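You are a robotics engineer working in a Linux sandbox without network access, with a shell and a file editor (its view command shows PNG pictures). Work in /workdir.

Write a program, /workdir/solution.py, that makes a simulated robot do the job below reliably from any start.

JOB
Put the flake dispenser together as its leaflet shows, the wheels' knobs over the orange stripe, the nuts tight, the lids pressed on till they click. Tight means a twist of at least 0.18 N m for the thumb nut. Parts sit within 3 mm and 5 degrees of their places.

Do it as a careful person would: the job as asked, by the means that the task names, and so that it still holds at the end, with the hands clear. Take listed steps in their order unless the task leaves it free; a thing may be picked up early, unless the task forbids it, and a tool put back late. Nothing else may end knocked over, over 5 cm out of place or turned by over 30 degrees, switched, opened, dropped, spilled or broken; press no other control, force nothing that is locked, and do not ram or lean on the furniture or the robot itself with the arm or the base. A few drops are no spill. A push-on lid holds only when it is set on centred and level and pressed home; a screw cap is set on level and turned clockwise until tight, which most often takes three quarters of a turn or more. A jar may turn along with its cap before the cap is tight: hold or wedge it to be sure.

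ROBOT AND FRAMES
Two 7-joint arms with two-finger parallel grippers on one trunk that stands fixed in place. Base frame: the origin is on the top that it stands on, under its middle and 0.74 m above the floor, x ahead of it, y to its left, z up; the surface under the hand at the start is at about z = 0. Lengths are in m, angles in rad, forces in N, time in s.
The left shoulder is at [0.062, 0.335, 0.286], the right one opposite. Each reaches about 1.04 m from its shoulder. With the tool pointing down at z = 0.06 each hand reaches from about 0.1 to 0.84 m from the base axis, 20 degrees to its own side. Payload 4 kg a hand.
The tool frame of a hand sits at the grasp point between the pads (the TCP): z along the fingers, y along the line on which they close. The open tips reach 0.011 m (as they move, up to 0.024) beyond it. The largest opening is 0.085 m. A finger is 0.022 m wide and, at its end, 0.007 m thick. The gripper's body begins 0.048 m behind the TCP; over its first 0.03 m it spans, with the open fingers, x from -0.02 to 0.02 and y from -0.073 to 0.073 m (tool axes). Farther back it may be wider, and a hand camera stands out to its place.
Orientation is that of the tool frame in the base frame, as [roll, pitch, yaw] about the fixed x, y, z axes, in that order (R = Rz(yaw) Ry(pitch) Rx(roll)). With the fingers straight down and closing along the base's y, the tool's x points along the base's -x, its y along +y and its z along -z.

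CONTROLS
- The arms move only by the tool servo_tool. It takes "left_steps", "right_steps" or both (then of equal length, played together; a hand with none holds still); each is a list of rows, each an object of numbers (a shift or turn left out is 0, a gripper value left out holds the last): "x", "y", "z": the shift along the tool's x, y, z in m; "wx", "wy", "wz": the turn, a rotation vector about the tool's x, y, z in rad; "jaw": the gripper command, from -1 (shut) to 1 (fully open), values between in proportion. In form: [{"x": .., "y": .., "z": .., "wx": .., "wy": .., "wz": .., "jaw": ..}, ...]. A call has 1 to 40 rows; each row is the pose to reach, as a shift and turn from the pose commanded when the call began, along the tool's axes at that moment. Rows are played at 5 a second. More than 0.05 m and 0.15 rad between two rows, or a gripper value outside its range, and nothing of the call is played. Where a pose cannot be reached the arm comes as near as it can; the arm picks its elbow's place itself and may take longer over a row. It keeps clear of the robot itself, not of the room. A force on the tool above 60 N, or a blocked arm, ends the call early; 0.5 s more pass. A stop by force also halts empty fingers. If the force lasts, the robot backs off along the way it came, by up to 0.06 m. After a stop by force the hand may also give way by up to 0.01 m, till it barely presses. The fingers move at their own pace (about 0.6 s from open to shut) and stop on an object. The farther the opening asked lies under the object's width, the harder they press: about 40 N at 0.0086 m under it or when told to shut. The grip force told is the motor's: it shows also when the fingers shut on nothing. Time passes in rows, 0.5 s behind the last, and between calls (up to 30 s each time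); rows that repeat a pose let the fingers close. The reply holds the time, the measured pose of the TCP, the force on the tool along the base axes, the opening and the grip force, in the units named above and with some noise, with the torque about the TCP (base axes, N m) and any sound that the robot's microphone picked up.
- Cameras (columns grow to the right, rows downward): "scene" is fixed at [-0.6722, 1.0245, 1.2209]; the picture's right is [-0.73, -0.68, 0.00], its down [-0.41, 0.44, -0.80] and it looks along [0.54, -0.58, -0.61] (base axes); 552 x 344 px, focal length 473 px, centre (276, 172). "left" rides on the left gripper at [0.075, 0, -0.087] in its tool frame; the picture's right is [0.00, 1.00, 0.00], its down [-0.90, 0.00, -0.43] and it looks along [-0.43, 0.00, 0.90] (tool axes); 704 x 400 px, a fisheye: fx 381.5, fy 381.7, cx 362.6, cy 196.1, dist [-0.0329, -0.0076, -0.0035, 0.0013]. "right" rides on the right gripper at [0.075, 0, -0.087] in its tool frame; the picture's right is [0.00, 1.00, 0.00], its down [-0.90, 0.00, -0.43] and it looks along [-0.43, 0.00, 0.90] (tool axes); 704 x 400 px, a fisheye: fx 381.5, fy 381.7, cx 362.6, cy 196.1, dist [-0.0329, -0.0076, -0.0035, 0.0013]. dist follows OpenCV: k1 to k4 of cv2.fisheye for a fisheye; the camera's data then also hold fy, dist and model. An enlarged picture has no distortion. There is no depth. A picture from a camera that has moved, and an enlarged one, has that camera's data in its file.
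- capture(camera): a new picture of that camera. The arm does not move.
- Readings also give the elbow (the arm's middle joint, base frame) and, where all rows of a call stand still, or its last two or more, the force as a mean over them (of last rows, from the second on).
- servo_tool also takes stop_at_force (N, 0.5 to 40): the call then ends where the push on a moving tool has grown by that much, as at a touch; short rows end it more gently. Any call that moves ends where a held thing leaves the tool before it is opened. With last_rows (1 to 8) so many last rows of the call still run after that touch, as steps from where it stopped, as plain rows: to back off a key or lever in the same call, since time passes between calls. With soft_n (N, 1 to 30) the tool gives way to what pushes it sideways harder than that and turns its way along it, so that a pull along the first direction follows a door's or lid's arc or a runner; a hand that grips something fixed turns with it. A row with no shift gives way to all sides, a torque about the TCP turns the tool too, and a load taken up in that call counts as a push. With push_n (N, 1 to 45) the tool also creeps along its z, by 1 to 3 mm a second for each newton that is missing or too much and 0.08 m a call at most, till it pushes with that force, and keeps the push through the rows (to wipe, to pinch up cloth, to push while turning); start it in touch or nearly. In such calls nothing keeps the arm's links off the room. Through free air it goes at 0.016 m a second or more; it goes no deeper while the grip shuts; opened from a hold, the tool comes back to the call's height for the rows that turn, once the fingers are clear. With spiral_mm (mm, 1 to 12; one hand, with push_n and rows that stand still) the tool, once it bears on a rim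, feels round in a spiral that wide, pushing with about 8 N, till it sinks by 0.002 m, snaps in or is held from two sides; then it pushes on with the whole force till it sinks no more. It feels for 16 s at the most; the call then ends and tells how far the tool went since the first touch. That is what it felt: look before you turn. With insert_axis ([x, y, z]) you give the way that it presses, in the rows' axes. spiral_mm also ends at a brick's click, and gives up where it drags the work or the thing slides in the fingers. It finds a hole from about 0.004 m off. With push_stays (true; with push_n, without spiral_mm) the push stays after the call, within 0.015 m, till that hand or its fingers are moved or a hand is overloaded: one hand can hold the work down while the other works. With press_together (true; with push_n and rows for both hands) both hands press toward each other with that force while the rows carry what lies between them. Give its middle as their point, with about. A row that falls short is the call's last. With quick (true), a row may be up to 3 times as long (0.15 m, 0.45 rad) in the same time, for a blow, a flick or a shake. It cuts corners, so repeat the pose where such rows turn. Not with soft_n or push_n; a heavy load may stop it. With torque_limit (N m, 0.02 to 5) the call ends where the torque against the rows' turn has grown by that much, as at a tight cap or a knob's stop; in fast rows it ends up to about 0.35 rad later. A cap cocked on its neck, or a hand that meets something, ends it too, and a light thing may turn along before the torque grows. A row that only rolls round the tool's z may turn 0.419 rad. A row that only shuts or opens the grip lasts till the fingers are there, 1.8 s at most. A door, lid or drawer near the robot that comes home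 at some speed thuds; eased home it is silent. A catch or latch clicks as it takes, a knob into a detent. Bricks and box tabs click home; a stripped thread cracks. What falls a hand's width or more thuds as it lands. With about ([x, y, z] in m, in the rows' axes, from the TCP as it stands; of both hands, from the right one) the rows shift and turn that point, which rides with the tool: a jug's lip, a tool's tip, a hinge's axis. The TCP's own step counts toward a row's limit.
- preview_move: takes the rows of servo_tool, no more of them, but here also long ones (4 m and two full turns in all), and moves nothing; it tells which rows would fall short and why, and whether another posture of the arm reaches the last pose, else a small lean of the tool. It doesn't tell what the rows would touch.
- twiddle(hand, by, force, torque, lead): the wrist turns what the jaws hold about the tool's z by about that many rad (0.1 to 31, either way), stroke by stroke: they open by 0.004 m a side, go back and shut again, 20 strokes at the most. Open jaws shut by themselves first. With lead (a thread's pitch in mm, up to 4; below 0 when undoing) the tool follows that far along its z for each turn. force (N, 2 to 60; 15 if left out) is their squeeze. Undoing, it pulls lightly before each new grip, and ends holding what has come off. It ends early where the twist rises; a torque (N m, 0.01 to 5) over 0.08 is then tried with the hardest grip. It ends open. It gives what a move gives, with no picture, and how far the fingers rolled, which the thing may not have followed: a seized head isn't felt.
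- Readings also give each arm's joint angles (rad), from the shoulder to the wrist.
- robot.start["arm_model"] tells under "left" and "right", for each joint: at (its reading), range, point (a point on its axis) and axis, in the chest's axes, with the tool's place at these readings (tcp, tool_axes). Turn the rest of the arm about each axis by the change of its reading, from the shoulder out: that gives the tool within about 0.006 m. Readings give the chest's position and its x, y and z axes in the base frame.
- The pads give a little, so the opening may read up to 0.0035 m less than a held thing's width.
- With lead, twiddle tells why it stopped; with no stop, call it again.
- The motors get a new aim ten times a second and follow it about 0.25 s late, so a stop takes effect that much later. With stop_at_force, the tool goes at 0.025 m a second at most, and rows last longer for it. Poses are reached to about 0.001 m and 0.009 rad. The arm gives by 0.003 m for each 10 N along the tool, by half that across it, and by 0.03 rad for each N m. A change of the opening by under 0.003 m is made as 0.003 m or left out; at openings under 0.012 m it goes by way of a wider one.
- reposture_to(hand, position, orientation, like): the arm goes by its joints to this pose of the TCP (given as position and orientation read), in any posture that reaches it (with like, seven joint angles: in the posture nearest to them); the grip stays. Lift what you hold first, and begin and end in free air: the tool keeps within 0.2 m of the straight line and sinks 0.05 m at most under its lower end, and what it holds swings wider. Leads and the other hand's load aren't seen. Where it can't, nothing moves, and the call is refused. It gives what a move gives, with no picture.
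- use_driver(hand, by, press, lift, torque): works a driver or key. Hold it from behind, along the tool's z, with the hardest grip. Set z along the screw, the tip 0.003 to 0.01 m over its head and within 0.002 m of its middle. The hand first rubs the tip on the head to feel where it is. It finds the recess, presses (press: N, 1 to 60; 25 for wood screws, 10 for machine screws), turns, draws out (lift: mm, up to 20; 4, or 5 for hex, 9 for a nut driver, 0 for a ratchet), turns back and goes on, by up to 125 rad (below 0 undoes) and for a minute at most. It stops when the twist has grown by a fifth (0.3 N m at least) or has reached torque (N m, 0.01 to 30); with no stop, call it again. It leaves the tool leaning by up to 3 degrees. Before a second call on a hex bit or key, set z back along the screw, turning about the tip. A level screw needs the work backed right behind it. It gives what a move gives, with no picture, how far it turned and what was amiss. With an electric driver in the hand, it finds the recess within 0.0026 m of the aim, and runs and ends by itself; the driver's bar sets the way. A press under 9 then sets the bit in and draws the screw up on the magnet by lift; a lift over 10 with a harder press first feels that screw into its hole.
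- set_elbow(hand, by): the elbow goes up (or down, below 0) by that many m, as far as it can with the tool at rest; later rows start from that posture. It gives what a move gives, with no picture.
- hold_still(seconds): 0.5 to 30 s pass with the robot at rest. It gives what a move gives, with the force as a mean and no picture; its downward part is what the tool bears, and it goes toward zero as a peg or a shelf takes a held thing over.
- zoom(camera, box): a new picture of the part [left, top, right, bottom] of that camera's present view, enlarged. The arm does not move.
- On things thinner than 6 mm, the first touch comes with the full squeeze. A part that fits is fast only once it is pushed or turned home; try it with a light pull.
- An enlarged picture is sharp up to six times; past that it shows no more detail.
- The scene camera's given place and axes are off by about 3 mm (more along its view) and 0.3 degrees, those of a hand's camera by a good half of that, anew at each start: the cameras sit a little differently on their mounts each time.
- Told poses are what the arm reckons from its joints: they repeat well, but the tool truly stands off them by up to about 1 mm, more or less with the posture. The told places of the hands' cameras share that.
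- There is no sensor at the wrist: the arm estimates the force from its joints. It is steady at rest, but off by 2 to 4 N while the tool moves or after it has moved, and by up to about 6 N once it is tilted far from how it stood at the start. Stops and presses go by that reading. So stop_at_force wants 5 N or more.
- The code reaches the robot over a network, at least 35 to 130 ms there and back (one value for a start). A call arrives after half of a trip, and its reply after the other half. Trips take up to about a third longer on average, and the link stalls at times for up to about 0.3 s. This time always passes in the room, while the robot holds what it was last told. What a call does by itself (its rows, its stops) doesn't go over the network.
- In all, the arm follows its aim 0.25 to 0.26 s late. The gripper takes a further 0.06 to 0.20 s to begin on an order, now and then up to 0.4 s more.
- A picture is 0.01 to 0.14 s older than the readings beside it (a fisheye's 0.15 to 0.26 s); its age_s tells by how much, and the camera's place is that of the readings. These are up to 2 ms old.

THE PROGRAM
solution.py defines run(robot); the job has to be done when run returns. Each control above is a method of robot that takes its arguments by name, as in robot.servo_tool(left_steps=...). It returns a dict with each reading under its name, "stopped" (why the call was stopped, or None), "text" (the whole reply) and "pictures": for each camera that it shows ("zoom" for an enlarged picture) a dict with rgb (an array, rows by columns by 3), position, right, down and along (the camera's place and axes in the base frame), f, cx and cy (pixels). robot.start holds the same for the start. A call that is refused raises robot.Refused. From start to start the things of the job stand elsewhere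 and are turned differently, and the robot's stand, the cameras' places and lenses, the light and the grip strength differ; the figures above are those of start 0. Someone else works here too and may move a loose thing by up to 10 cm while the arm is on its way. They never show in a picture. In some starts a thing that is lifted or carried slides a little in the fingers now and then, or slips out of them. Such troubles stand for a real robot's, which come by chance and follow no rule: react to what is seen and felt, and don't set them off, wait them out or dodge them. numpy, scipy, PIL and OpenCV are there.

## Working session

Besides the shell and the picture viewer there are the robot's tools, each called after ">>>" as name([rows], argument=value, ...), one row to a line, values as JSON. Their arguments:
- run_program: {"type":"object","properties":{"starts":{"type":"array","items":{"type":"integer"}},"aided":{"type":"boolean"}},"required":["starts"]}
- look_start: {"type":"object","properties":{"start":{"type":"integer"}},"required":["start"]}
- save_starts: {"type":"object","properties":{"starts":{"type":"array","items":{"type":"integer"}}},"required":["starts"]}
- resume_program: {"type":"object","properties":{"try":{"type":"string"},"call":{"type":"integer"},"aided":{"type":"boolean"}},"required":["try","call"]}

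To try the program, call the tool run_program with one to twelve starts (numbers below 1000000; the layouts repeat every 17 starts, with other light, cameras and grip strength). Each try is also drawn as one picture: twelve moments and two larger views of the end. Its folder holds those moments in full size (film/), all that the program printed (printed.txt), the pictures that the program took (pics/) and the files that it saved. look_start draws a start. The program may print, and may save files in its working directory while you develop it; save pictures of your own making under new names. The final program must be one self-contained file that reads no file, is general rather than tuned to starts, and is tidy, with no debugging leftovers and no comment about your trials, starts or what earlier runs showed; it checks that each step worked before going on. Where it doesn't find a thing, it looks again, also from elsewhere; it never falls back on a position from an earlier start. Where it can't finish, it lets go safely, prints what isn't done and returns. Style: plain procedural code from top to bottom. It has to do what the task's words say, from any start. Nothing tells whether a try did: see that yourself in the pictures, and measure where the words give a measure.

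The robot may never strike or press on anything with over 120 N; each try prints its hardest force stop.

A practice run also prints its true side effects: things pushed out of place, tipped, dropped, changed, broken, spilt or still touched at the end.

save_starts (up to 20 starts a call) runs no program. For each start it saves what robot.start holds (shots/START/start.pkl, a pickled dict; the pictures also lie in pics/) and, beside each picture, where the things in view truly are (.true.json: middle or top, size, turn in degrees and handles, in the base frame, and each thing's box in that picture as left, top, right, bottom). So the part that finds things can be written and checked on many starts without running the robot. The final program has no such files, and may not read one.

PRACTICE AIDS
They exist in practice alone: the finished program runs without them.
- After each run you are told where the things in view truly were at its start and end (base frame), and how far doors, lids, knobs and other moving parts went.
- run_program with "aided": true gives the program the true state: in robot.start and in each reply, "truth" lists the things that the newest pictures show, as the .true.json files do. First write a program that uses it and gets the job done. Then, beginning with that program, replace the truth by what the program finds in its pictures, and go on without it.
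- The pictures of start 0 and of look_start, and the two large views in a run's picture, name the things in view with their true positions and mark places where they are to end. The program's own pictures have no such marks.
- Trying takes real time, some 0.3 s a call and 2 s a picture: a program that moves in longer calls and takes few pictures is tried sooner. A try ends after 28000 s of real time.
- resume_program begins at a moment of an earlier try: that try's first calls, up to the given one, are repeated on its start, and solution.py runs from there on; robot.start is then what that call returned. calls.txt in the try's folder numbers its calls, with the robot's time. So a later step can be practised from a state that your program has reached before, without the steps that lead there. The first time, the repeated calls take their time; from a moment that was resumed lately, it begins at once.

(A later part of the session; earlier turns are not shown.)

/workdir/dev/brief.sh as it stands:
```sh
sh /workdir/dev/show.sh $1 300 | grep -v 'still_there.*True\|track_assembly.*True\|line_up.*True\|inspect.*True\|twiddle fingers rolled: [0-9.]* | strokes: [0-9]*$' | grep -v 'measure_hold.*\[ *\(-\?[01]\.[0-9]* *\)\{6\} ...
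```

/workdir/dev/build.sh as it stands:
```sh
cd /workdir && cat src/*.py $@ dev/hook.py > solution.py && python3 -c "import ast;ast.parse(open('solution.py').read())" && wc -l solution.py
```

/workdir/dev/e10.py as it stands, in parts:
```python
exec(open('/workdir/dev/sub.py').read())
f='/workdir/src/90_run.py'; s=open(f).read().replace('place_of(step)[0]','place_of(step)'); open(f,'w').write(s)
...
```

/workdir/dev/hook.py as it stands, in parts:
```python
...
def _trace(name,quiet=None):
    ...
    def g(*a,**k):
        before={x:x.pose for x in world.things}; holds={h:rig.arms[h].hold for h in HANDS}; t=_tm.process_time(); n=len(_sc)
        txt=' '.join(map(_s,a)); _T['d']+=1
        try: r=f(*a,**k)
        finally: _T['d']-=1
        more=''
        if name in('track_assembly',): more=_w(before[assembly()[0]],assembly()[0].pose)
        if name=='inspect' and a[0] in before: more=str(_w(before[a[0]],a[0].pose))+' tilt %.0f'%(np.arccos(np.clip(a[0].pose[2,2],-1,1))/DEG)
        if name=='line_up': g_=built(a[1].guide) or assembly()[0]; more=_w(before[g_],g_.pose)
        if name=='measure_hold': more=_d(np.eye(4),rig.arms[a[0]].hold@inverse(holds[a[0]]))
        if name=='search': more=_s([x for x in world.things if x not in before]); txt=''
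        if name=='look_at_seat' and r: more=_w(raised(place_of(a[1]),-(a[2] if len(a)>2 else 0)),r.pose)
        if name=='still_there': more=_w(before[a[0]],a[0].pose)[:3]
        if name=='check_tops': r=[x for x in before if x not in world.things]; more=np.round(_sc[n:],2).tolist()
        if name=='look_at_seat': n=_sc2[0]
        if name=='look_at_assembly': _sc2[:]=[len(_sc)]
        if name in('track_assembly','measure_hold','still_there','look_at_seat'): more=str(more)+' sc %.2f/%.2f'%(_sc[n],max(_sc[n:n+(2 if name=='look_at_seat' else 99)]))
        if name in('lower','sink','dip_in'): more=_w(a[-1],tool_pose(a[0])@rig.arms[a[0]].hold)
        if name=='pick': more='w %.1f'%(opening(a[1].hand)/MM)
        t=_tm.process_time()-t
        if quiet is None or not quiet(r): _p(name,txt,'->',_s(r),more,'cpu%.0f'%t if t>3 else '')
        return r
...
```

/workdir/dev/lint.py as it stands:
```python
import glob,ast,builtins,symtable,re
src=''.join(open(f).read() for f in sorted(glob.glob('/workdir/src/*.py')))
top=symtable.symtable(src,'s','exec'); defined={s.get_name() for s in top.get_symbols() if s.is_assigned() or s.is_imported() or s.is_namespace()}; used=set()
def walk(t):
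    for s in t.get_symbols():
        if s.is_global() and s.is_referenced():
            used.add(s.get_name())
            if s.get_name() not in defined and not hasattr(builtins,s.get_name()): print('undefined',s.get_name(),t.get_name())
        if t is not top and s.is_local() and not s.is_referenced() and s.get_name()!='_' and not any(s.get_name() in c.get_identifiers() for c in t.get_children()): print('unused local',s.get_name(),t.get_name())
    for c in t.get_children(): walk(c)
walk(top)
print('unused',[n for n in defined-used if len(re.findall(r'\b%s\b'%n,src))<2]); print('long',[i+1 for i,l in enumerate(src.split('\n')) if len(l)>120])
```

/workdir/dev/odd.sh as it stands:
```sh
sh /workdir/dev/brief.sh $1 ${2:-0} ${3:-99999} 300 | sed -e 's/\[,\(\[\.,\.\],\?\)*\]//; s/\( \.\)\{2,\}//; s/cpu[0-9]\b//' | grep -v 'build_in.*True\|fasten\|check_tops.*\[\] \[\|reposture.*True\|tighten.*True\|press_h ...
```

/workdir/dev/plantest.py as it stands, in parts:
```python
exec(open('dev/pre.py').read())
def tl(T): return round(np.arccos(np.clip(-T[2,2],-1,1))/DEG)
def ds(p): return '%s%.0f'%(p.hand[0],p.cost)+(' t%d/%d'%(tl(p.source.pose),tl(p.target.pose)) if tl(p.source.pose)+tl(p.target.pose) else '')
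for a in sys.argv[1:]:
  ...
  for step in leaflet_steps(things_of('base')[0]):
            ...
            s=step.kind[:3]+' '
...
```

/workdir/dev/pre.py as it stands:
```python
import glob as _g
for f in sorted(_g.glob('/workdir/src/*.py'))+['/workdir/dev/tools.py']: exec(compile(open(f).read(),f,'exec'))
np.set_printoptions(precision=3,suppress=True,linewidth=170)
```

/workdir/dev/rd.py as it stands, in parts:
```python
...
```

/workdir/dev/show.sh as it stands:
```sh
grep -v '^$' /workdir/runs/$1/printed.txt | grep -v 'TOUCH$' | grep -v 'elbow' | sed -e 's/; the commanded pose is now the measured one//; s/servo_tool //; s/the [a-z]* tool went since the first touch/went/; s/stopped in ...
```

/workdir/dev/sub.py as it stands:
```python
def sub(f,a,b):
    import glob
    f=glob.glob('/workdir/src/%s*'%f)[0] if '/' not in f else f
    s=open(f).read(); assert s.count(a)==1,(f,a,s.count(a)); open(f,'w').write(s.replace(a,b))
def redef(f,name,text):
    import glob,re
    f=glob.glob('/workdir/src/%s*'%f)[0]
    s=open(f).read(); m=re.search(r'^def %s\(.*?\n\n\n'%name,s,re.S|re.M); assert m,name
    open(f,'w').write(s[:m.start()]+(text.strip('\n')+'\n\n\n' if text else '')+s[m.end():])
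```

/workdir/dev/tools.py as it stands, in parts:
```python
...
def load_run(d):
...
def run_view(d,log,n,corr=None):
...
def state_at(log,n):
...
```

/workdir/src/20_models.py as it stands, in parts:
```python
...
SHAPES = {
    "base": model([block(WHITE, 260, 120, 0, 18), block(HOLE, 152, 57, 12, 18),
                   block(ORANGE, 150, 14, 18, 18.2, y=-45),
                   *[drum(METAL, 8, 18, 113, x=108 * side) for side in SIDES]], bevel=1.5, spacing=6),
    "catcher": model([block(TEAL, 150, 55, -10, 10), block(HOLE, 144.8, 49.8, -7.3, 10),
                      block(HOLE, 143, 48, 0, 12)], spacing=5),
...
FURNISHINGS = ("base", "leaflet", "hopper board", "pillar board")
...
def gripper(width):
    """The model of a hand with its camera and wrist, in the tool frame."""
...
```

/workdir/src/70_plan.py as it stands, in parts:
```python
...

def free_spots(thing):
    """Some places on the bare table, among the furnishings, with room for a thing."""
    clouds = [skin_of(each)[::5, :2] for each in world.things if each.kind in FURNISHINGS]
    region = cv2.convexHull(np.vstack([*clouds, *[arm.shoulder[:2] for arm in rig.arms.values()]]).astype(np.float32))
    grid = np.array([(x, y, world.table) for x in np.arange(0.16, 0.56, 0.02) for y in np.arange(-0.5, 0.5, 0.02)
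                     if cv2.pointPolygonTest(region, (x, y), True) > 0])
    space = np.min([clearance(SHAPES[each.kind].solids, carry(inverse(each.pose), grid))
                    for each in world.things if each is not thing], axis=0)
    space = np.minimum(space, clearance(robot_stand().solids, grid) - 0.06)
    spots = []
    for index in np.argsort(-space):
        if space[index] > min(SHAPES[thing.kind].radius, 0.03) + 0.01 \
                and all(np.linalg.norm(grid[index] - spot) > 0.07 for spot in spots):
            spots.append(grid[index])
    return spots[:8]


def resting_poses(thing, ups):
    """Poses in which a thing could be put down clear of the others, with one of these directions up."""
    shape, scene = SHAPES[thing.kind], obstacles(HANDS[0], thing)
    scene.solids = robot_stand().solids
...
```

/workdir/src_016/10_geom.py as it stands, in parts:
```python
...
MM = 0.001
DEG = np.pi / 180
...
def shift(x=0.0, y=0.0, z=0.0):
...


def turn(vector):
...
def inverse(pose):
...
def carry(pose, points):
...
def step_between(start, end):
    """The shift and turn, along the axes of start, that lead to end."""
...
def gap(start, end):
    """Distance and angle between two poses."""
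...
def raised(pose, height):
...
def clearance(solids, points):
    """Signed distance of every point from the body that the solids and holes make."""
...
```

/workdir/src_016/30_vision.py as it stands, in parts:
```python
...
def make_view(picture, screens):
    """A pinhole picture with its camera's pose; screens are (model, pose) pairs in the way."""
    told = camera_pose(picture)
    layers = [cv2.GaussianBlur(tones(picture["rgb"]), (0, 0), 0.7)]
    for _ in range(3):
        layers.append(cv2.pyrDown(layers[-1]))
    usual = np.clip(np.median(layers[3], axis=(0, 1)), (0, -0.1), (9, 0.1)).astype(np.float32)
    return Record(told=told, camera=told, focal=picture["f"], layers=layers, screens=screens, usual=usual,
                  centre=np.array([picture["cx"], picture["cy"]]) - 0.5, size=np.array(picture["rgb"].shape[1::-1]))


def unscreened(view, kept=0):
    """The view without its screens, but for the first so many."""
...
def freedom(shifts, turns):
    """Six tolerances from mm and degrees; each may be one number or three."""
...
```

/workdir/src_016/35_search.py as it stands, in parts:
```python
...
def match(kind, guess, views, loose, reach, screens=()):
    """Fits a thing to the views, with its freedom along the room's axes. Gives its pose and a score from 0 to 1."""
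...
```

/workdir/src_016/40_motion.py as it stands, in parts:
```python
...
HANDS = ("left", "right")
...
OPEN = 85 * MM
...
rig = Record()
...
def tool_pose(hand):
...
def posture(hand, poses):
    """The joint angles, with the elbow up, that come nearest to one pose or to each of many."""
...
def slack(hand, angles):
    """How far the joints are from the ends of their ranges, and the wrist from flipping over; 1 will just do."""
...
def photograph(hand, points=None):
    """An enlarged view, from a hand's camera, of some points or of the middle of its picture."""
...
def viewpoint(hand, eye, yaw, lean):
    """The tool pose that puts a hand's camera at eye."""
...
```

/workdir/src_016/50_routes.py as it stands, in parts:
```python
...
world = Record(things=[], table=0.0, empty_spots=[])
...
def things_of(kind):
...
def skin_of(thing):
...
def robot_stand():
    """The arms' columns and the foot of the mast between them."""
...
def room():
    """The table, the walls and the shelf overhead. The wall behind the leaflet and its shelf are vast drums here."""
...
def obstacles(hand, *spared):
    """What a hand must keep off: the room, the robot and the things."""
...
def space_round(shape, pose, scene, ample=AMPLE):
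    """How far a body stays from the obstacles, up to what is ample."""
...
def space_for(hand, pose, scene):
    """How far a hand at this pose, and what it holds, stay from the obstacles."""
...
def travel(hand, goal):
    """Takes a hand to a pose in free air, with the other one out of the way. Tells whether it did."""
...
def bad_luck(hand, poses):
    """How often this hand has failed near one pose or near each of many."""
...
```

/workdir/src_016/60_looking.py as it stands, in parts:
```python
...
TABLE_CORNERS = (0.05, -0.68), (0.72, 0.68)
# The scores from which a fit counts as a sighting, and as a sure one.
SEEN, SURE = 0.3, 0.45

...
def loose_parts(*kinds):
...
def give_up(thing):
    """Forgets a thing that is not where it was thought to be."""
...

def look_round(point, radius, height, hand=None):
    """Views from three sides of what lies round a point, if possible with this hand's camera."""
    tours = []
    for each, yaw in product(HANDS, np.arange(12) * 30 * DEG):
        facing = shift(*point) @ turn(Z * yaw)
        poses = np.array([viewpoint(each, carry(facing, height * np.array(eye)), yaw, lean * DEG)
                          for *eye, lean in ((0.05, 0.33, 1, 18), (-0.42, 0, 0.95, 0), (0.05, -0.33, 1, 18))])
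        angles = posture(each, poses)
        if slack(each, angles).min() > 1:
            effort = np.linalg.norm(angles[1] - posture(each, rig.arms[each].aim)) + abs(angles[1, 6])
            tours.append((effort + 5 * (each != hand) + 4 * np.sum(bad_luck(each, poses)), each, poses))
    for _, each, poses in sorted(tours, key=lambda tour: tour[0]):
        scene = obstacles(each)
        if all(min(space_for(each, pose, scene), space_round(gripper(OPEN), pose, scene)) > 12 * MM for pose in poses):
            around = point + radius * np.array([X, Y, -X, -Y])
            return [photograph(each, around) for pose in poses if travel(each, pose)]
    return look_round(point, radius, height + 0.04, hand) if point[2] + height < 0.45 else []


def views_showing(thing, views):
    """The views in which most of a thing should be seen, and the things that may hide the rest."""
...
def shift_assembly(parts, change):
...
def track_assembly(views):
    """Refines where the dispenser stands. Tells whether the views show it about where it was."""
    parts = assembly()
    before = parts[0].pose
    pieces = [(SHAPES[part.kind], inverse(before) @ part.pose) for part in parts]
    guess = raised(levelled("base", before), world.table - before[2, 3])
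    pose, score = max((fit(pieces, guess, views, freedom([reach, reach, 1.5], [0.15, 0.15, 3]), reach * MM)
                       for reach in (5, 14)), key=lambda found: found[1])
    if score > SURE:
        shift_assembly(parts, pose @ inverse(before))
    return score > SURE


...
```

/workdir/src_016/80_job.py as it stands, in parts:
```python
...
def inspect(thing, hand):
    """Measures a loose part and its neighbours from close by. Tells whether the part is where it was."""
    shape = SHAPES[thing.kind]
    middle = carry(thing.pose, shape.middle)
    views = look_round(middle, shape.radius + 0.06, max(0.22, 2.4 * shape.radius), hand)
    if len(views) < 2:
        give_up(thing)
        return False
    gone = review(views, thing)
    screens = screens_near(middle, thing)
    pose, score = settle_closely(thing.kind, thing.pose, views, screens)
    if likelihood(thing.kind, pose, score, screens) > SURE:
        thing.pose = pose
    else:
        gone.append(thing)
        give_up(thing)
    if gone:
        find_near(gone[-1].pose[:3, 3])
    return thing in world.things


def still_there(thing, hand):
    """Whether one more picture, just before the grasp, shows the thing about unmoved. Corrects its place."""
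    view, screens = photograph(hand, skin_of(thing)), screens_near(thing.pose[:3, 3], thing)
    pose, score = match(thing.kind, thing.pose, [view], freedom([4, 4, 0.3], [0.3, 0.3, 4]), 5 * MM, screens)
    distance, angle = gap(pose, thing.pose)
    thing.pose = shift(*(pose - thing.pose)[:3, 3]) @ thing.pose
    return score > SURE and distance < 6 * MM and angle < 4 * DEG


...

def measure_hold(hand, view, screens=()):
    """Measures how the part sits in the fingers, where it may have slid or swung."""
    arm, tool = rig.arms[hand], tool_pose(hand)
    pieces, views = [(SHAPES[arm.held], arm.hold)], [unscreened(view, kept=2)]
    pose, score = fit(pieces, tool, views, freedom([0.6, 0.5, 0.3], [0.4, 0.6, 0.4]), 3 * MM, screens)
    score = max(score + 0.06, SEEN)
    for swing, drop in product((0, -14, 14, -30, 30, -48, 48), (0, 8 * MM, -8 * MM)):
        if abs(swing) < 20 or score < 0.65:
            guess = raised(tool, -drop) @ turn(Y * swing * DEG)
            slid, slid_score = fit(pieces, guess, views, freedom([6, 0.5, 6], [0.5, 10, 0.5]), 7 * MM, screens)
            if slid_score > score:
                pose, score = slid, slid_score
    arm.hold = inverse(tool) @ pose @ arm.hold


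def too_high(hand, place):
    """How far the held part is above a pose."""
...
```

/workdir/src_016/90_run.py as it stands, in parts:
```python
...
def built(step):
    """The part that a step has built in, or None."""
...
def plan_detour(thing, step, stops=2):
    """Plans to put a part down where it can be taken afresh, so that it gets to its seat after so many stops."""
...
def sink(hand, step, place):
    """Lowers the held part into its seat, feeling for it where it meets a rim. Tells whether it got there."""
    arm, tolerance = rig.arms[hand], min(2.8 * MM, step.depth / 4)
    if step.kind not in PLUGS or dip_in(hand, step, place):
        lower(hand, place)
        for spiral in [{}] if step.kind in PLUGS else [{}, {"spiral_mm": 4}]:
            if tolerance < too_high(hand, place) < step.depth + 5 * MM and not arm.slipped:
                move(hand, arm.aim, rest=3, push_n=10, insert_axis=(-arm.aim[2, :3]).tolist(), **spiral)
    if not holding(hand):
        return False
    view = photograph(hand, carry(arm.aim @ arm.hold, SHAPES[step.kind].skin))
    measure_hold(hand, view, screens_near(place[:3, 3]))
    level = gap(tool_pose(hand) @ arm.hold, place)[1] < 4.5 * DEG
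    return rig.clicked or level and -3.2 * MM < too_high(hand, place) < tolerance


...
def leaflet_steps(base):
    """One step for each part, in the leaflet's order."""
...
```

View /workdir/v/a.png

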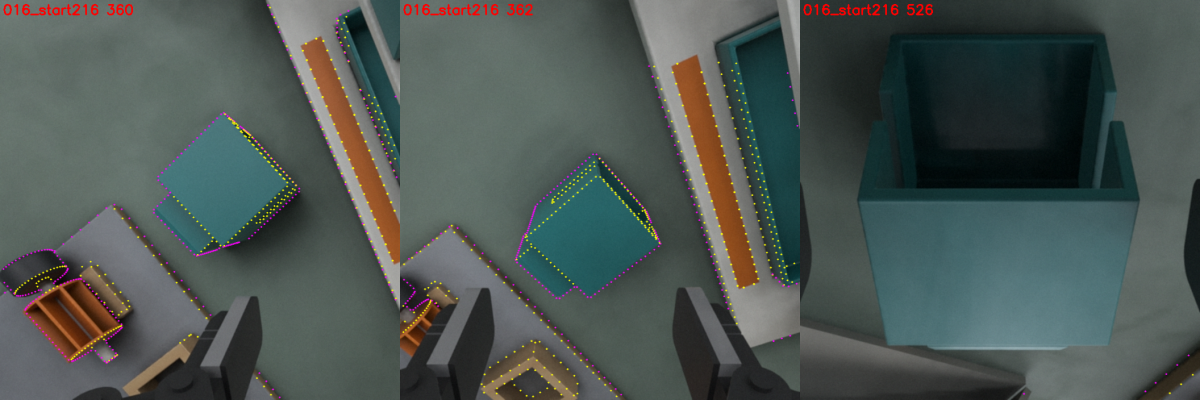

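```bash
cd /workdir && cat > dev/e11.py <<'E'
exec(open('/workdir/dev/sub.py').read())
sub('30','''    usual = np.clip(np.median(layers[3], axis=(0, 1)), (0, -0.1), (9, 0.1)).astype(np.float32)
''','''    light, red = layers[3].reshape(-1, 2).T
    usual = np.float32([np.median(light), np.median(np.r_[0, red[np.abs(red) < 0.18]])])
''')
redef('60','look_round','''
def look_round(point, radius, height, hand=None):
    """Views from three sides, or else two, of what lies round a point; if possible with this hand's camera."""
    tours, scenes = [], {each: obstacles(each) for each in HANDS}
    for each, yaw, rise in product(HANDS, np.arange(12) * 30 * DEG, np.arange(height, 0.49 - point[2], 0.04)):
        facing = shift(*point) @ turn(Z * yaw)
        poses = np.array([viewpoint(each, carry(facing, rise * np.array(eye)), yaw, lean * DEG)
                          for *eye, lean in ((0.05, 0.33, 1, 18), (-0.42, 0, 0.95, 0), (0.05, -0.33, 1, 18))])
        angles = posture(each, poses)
        effort = np.linalg.norm(angles[1] - posture(each, rig.arms[each].aim)) + abs(angles[1, 6])
        effort += 150 * rise + 5 * (each != hand) + 4 * np.sum(bad_luck(each, poses))
        tours.append((effort, each, poses[slack(each, angles) > 1]))
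    for least, (_, each, poses) in product((3, 2), sorted(tours, key=lambda tour: tour[0])):
        poses = [pose for pose in poses if len(poses) >= least and space_for(each, pose, scenes[each]) > 12 * MM
                 and space_round(gripper(OPEN), pose, scenes[each]) > 12 * MM]
        if len(poses) >= least:
            around = point + radius * np.array([X, Y, -X, -Y])
            return [photograph(each, around) for pose in poses if travel(each, pose)]
    return []
''')
redef('70','free_spots','''
def free_spots(thing):
    """Some places with room for a thing and a hand: among the furnishings, or on the flat pillar board."""
    clouds = [skin_of(each)[::5, :2] for each in world.things if each.kind in FURNISHINGS]
    region = cv2.convexHull(np.vstack([*clouds, *[arm.shoulder[:2] for arm in rig.arms.values()]]).astype(np.float32))
    grid = [(x, y, world.table) for x in np.arange(0.16, 0.56, 0.02) for y in np.arange(-0.5, 0.5, 0.02)
            if cv2.pointPolygonTest(region, (x, y), True) > 0]
    grid = np.array(grid + [carry(board.pose, np.array([x, y, 8]) * MM) for board in things_of("pillar board")
                            for x, y in product(range(-80, 81, 20), repeat=2)])
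    space = np.minimum(clearance(robot_stand().solids, grid) - 0.06, clearance(np.array(room()[1:]), grid) - 0.12)
    points = np.vstack([skin_of(each)[::3] for each in world.things if each is not thing])
    for index, offsets in enumerate(points - place for place in grid):
        x, y, z = offsets[offsets[:, 2] > 4 * MM].T
        space[index] = min(space[index], (np.hypot(x, y) - 0.25 * z).min())
    spots = []
    for index in np.argsort(-space):
        if space[index] > 0.03 and all(np.linalg.norm(grid[index] - spot) > 0.07 for spot in spots):
            spots.append(grid[index])
    return spots[:10]
''')
sub('80','''    if len(views) < 2:
        give_up(thing)
        return False
''','''    if len(views) < 2:
        return True
''')
sub('80','''    pose, score = match(thing.kind, thing.pose, [view], freedom([4, 4, 0.3], [0.3, 0.3, 4]), 5 * MM, screens)
    distance, angle = gap(pose, thing.pose)
    thing.pose = shift(*(pose - thing.pose)[:3, 3]) @ thing.pose
''','''    before = shift(*thing.pose[:3, 3])
    place, score = fit([(SHAPES[thing.kind], inverse(before) @ thing.pose)], before, [view],
                       freedom([4, 4, 0.3], [0.3, 0.3, 4]), 5 * MM, screens)
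    distance, angle = gap(before, place)
    thing.pose = shift(*(place - before)[:3, 3]) @ thing.pose
''')
redef('80','measure_hold','''
def measure_hold(hand, view, screens=()):
    """Measures how the part sits in the fingers, where it may have slid or swung, and a lid spun on its knob."""
    arm, tool = rig.arms[hand], tool_pose(hand)
    pieces, views = [(SHAPES[arm.held], arm.hold)], [unscreened(view, kept=2)]
    spins, play = ((0, -12, 12), np.abs(arm.hold[:3, 2])) if arm.held == "lid" else ((0,), np.zeros(3))
    pose, score = fit(pieces, tool, views, freedom([0.6, 0.5, 0.3], [0.4, 0.6, 0.4] + 3 * play), 3 * MM, screens)
    score = max(score + 0.06, SEEN)
    for swing, drop, spin in product((0, -14, 14, -30, 30, -48, 48), (0, 8 * MM, -8 * MM), spins):
        if abs(swing) + abs(spin) < 20 or score < 0.65:
            guess = raised(tool, -drop) @ turn(Y * swing * DEG) @ arm.hold @ turn(Z * spin * DEG) @ inverse(arm.hold)
            slid = fit(pieces, guess, views, freedom([6, 0.5, 6], [0.5, 10, 0.5] + 10 * play), 7 * MM, screens)
            if slid[1] > score:
                pose, score = slid
    arm.hold = inverse(tool) @ pose @ arm.hold
''')
E
python3 dev/e11.py; export OMP_NUM_THREADS=1 OPENBLAS_NUM_THREADS=1; python3 - <<'E'
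exec(open('dev/pre.py').read())
np.set_printoptions(precision=1)
d='runs/016_start216'; st,log=load_run(d)
_f=fit; S=[]
def fit(*a): r=_f(*a); S.append(r[1]); return r
for n in (1038,1040,1049,1071,1132,1141,1157):
    n=next(k for k in range(n,n+9) if 'pic' in log[k-1]); state_at(log,n); v=run_view(d,log,n); h=rig.arms[v.hand].hold; S.clear(); t=time.time(); measure_hold(v.hand,v)
    s=step_between(np.eye(4),rig.arms[v.hand].hold@inverse(h)); print(n,s[:3]/MM,s[3:]/DEG,round(S[0],2),round(max(S),2),round(time.time()-t,1))
state_at(log,364); step=[s for s in leaflet_steps(things_of('base')[0]) if not built(s)][0]; th=loose_parts('chute')[0]
t=time.time(); print((np.array(free_spots(th))*1000).round().tolist(),time.time()-t); print(len(resting_poses(th,[Z])))
p=plan_detour(th,step); print(p and (p.hand,p.cost,p.target.pose[:3,3]/MM),time.time()-t)
E
for s in 204 211 212 218 220; do echo == $s; sh dev/odd.sh 016_start$s 60 1500 120 | grep -v 'pick.*True\|holding\|twiddle\|dip_in.*True\|put_down.*True'; done
```

```text
1038 [-0.2  0.1 -0.4] [-0.1 -0.2  4.9] 0.78 0.79 0.3
1040 [ 0.4 -0.6 -0.6] [0.1 0.  4.6] 0.78 0.8 0.3
1049 [-0.3 -0.1 -0.5] [0.  0.8 4.7] 0.77 0.79 0.3
1071 [0.4 0.2 7.3] [ 1.   0.7 10.4] 0.27 0.76 0.3
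1132 [-0.3  0.3  0.3] [-0.1 -0.1 -0.1] 0.8 0.8 0.3
1141 [-0.  -0.3 -0.4] [-0.  -0.7  6.2] 0.81 0.82 0.3
1157 [ 0.1 -0.1 -0.3] [-0.   0.2  6. ] 0.82 0.82 0.3
[[293.0, 381.0, 1.0], [373.0, 384.0, 1.0], [360.0, 180.0, -7.0], [280.0, 180.0, -7.0], [276.0, 301.0, 1.0], [270.0, 460.0, 1.0], [200.0, 180.0, -7.0], [200.0, -80.0, -7.0], [480.0, -240.0, -7.0], [280.0, -80.0, -7.0]] 0.17929863929748535
72
('right', np.float64(10.055996836984718), array([ 481.5, -242.6,   32.9])) 4.243801593780518
== 204
 162 437 measure_hold left [-2.2 0.2 -0.2 -0.1 -0. -0. ] sc 0.75/0.81 
 227 587 lower left [0.2 0.1 6.9 0.1 0.1 -0.1] 
 261 668 measure_hold right [-2.4 -0.3 1.5 0.1 2. -0. ] sc 0.84/0.90 
 265 673 lower right [-0.5 0.2 7.4 -0.2 -0.1 -0. ] 
 554 1686 measure_hold right [1.5 -0.5 3.9 0.1 -0.7 -0.1] sc 0.60/0.72 
 605 1788 track_assembly -> False [0. 0. 0. 0. -0. -0.] sc 0.45/0.45 
 612 1806 search [base@[305 23 -7]] 
 612 1806 find_assembly -> True 
 620 1825 move right -> fell short 
 668 1917 move right -> fell short 
== 211
 78 202 measure_hold right [2.3 0. -2.9 -0. -0.4 0.1] sc 0.70/0.83 
 292 850 lower right [0.2 0.1 8.2 -0. -0. -0.1] 
 577 1649 move left -> fell short 
 591 1684 still_there lid@[391 -335 20] right -> False [-0.3 -0.1 -0.1] sc 0.82/0.82 
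 591 1684 give_up lid@[391 -335 20] 
 597 1694 search [lid@[391 -335 20]] cpu12
 597 1694 find_near [391 -335 20] cpu12
 597 1694 pick lid@[391 -335 20] plan(right c5 t0/0 w22/42) -> False w 42.5 cpu13
 645 1795 move right -> fell short 
== 212
 282 812 lower right [0.2 -0.2 8.9 -0.2 -0. 0.1] 
 284 818 # went: [-0.0005, -0.002, -0.0097] | SANK
 404 1281 measure_hold left [1.4 0. -2.2 -0. 0.8 -0.1] sc 0.68/0.76 
 406 1284 lower left [0.9 -0.1 2.7 0.1 -0.4 -0. ] 
 576 1698 lower right [-0.2 -0.2 10.2 0.3 0.1 0.1] 
 597 1747 still_there lid@[386 -359 21] right -> False [0.1 -0.1 -0.2] sc 0.80/0.80 
 597 1747 give_up lid@[386 -359 21] 
 604 1759 search [lid@[386 -359 21]] cpu13
 604 1759 find_near [386 -359 21] cpu14
 604 1759 pick lid@[386 -359 21] plan(right c5 t0/0 w22/42) -> False w 42.0 cpu14
 645 1851 track_assembly -> False [0. 0. 0. 0. 0. 0.] sc 0.45/0.45 
 654 1871 search [base@[281 -21 -3]] 
 654 1871 find_assembly -> True 
 662 1890 move right -> fell short 
 712 1990 move right -> fell short 
== 218
 219 529 track_assembly -> False [0. 0. 0. 0. -0. 0.] sc 0.45/0.45 
 227 546 search [base@[280 -34 -8]] 
 227 546 find_assembly -> True 
 244 592 give_up nut@[253 188 7] 
 252 609 search [nut@[335 231 9]] cpu13
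 252 609 find_near [253 188 7] cpu14
 252 609 pick nut@[253 188 7] plan(right c6 t0/0 w28/48) -> False w 47.9 cpu14
 274 666 lower right [0. 0. 8.4 0.1 0. -0. ] 
 276 669 # went: [-0.0003, 0.0002, -0.0091] | SANK
 512 1554 look_at_seat left wheel+45 -> wheel@[253 -69 109] [0.4 1.2 -0.8 1.7 3. 1.6] sc 0.70/0.73 
 592 1740 lower right [-0.1 0.3 10.3 -0.2 -0. -0.3] 
 594 1744 # went: [0.0006, 0.0001, -0.0088] | SANK
 595 1744 measure_hold right [0.2 -0.2 -0.1 0.1 -2.3 0. ] sc 0.63/0.73 
 649 1846 move right -> fell short 
 695 1933 move right -> fell short 
== 220
 189 444 lower left [-0.2 0.1 6.7 0.2 -0.3 -0. ] 
 191 458 # went: [-0.0002, 0.0005, -0.0047] | SANK
 192 458 measure_hold left [-0.8 -0. 0.1 0. 2.3 -0.2] sc 0.69/0.72 
 225 530 lower left [-0. 0. 8.6 0.1 0.2 -0.2] 
 227 548 # went: [0.0013, -0.0021, -0.0004]
 559 1675 still_there lid@[437 -328 22] right -> False [0.4 -0.2 -0.1] sc 0.82/0.82 
 559 1675 give_up lid@[438 -328 22] 
 565 1686 search [lid@[438 -328 23]] cpu13
 565 1686 find_near [438 -328 22] cpu14
 565 1686 pick lid@[437 -328 22] plan(right c5 t0/0 w22/42) -> False w 41.9 cpu14
 610 1789 move right -> fell short 
 667 1921 move left -> fell short 
```

```bash
cd /workdir && sh dev/show.sh 016_start220 150 | awk '$1>=218 && $1<=262' | sed 's/  */ /g'; python3 dev/rd.py 016s220:225-228 | cut -c1-150; grep -h track_assembly runs/016_*/printed.txt | sed 's/.*sc ....\/\(....\).*/\1/' | sort | uniq -c | head -14 | tr '\n' ' '
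```

```text
 221 524 measure_hold left . -> None [-0.5 0.1 0.2 -0. -0.1 -0. ] sc 0.91/0.93 
 221 524 track_assembly -> True [ 0.7 -0.1 -0.3 -0.2 -0. 0.1] sc 0.81/0.81 
 223 526 track_assembly -> True [ 0. 0. -0.1 0. -0. 0. ] sc 0.81/0.81 
 223 526 measure_hold left . -> None [ 0.1 0.2 0.2 0. -0. -0. ] sc 0.88/0.89 
 224 528 line_up left nut+108 . -> True [ 0.7 -0. -0.4 -0.2 -0. 0.1] 
 225 530 lower left . -> None [-0. 0. 8.6 0.1 0.2 -0.2] 
 227 548 # went: [0.0013, -0.0021, -0.0004]
 228 548 measure_hold left . [,[.,.],[.,.],[.,.],[.,.]] -> None [-0.4 0.1 -0.4 -0. -0.5 -0. ] sc 0.84/0.86 
 228 548 sink left nut+108 . -> True [ 0.8 -1.3 -0.7 1.1 -0.2 -1.5] 
 236 566 track_assembly -> True [ 2.1 3.1 -0.2 0. 0.1 2.1] sc 0.80/0.80 
 236 566 look_at_seat left nut+108 -> nut@[233 111 109] [-0.5 0.2 0.1 0.1 0.1 -0. ] sc 0.92/0.92 
 239 576 track_assembly [.] -> True [ 0.6 -0.2 0.2 -0.1 -0.1 -0.2] sc 0.85/0.85 
 243 646 # twiddle fingers rolled: 17.977 | strokes: 6
 244 718 # twiddle fingers rolled: 16.057 | strokes: 6
 245 755 # twiddle fingers rolled: 3.822 | strokes: 4 | stopped: the twist at the wrist rose to the torque asked for
 255 774 track_assembly -> True [-1. 3.2 -0.1 0.2 0.1 -1.7] sc 0.81/0.81 
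 255 774 look_at_seat left nut+108 0.0075 -> nut@[234 117 102] [-0.3 0.4 -0.5 -0. -0.2 -0. ] sc 0.91/0.91 
 255 774 tighten nut@[234 111 109] nut+108 -> True 
 255 774 fasten nut@[233 111 109] nut+108 -> None 
225 servo l {'stop_at_force': 8} [232.4 110.5 137.7] wrist [233. 110. 448.] F [0.6 0.4 1.3] w27.5 short [-0.4 -0.3 12.5  0.1  0.2 -0.4] [ 0.9  0.2 -0.
226 servo l {'push_n': 10} [232.5 110.5 136.7] wrist [233. 110. 447.] F [ 0.9 -0.3  1.2] w27.5 short [-0.4 -0.3 -1.1 -0.  -0.  -0.2] [ 0.9  0.2 -0.1  
227 servo l {'push_n': 10, 'spiral_mm': 4} [233.4 108.6 128. ] wrist [230. 106. 438.] F [ 6.2 11.  10.5] w27.2 short [-2.4 -0.8 -8.8 -0.9 -0.  -1.6] [
228 zoom l {} [233.4 108.6 128. ] wrist [230. 106. 438.] F [ 6.2 11.  10.5] w27.2  [ 0.9  0.2 -0.1  2.3  0.1  0.6 -0. ]
      3 0.45       4 0.47       6 0.48       1 0.49       2 0.50       1 0.51       2 0.54       1 0.55       2 0.56       2 0.57       2 0.58       4 0.59       3 0.60       3 0.61 
```

```bash
cd /workdir && python3 - <<'E'
exec(open('/workdir/dev/sub.py').read())
sub('60','''# The scores from which a fit counts as a sighting, and as a sure one.
SEEN, SURE = 0.3, 0.45''','''# The scores from which a fit counts as a sighting, as a likely one and as a sure one.
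SEEN, LIKELY, SURE = 0.3, 0.39, 0.45''')
sub('60','''    if score > SURE:
        shift_assembly(parts, pose @ inverse(before))
    return score > SURE''','''    if score > LIKELY:
        shift_assembly(parts, pose @ inverse(before))
    return score > LIKELY''')
sub('90','rest=3, push_n=10','rest=6, push_n=10')
E
python3 dev/lint.py | grep -v 'unused local'; export OMP_NUM_THREADS=1 OPENBLAS_NUM_THREADS=1; python3 dev/plantest.py runs/013_start{102,103,106,107,108} > /tmp/d1.txt 2>&1 &  python3 dev/plantest.py runs/013_start{110,112,113,114,117} > /tmp/d2.txt 2>&1; wait; cat /tmp/d1.txt /tmp/d2.txt | tr '|' '\n' | grep 'runs\|DET\|NONE\|rror' | tr '\n' '|'; sh dev/build.sh; cp -r src src_017; df -h /workdir | tail -1; (setsid sh -c 'for i in $(seq 400); do free -m | sed -n 2p; sleep 10; done > /tmp/mem.txt' >/dev/null 2>&1 &)
```

```text
unused ['run']
long []
runs/013_start102|pil DET l27 t30/60 r4|runs/013_start103|whe DET l7 r8|runs/013_start106|chu DET r19 t30/60 l4|runs/013_start107|chu DET l8 t15/15 DET l16 t30/60 l5|runs/013_start108|chu DET r16 t30/60 r5|chu DET r8 DET l15 t30/60 l4|runs/013_start110|whe DET r13 t30/30 l7|whe DET l7 l6|runs/013_start112|whe DET r12 t33/30 l9|runs/013_start113|hop DET r14 t30/60 l4|runs/013_start114|chu DET r9 DET r15 t30/60 r5|runs/013_start117|pil DET r19 t30/60 r4|hop DET r16 t15/75 r4|2048 solution.py
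/dev/vda        252G  4.8G   77G   6% /
```

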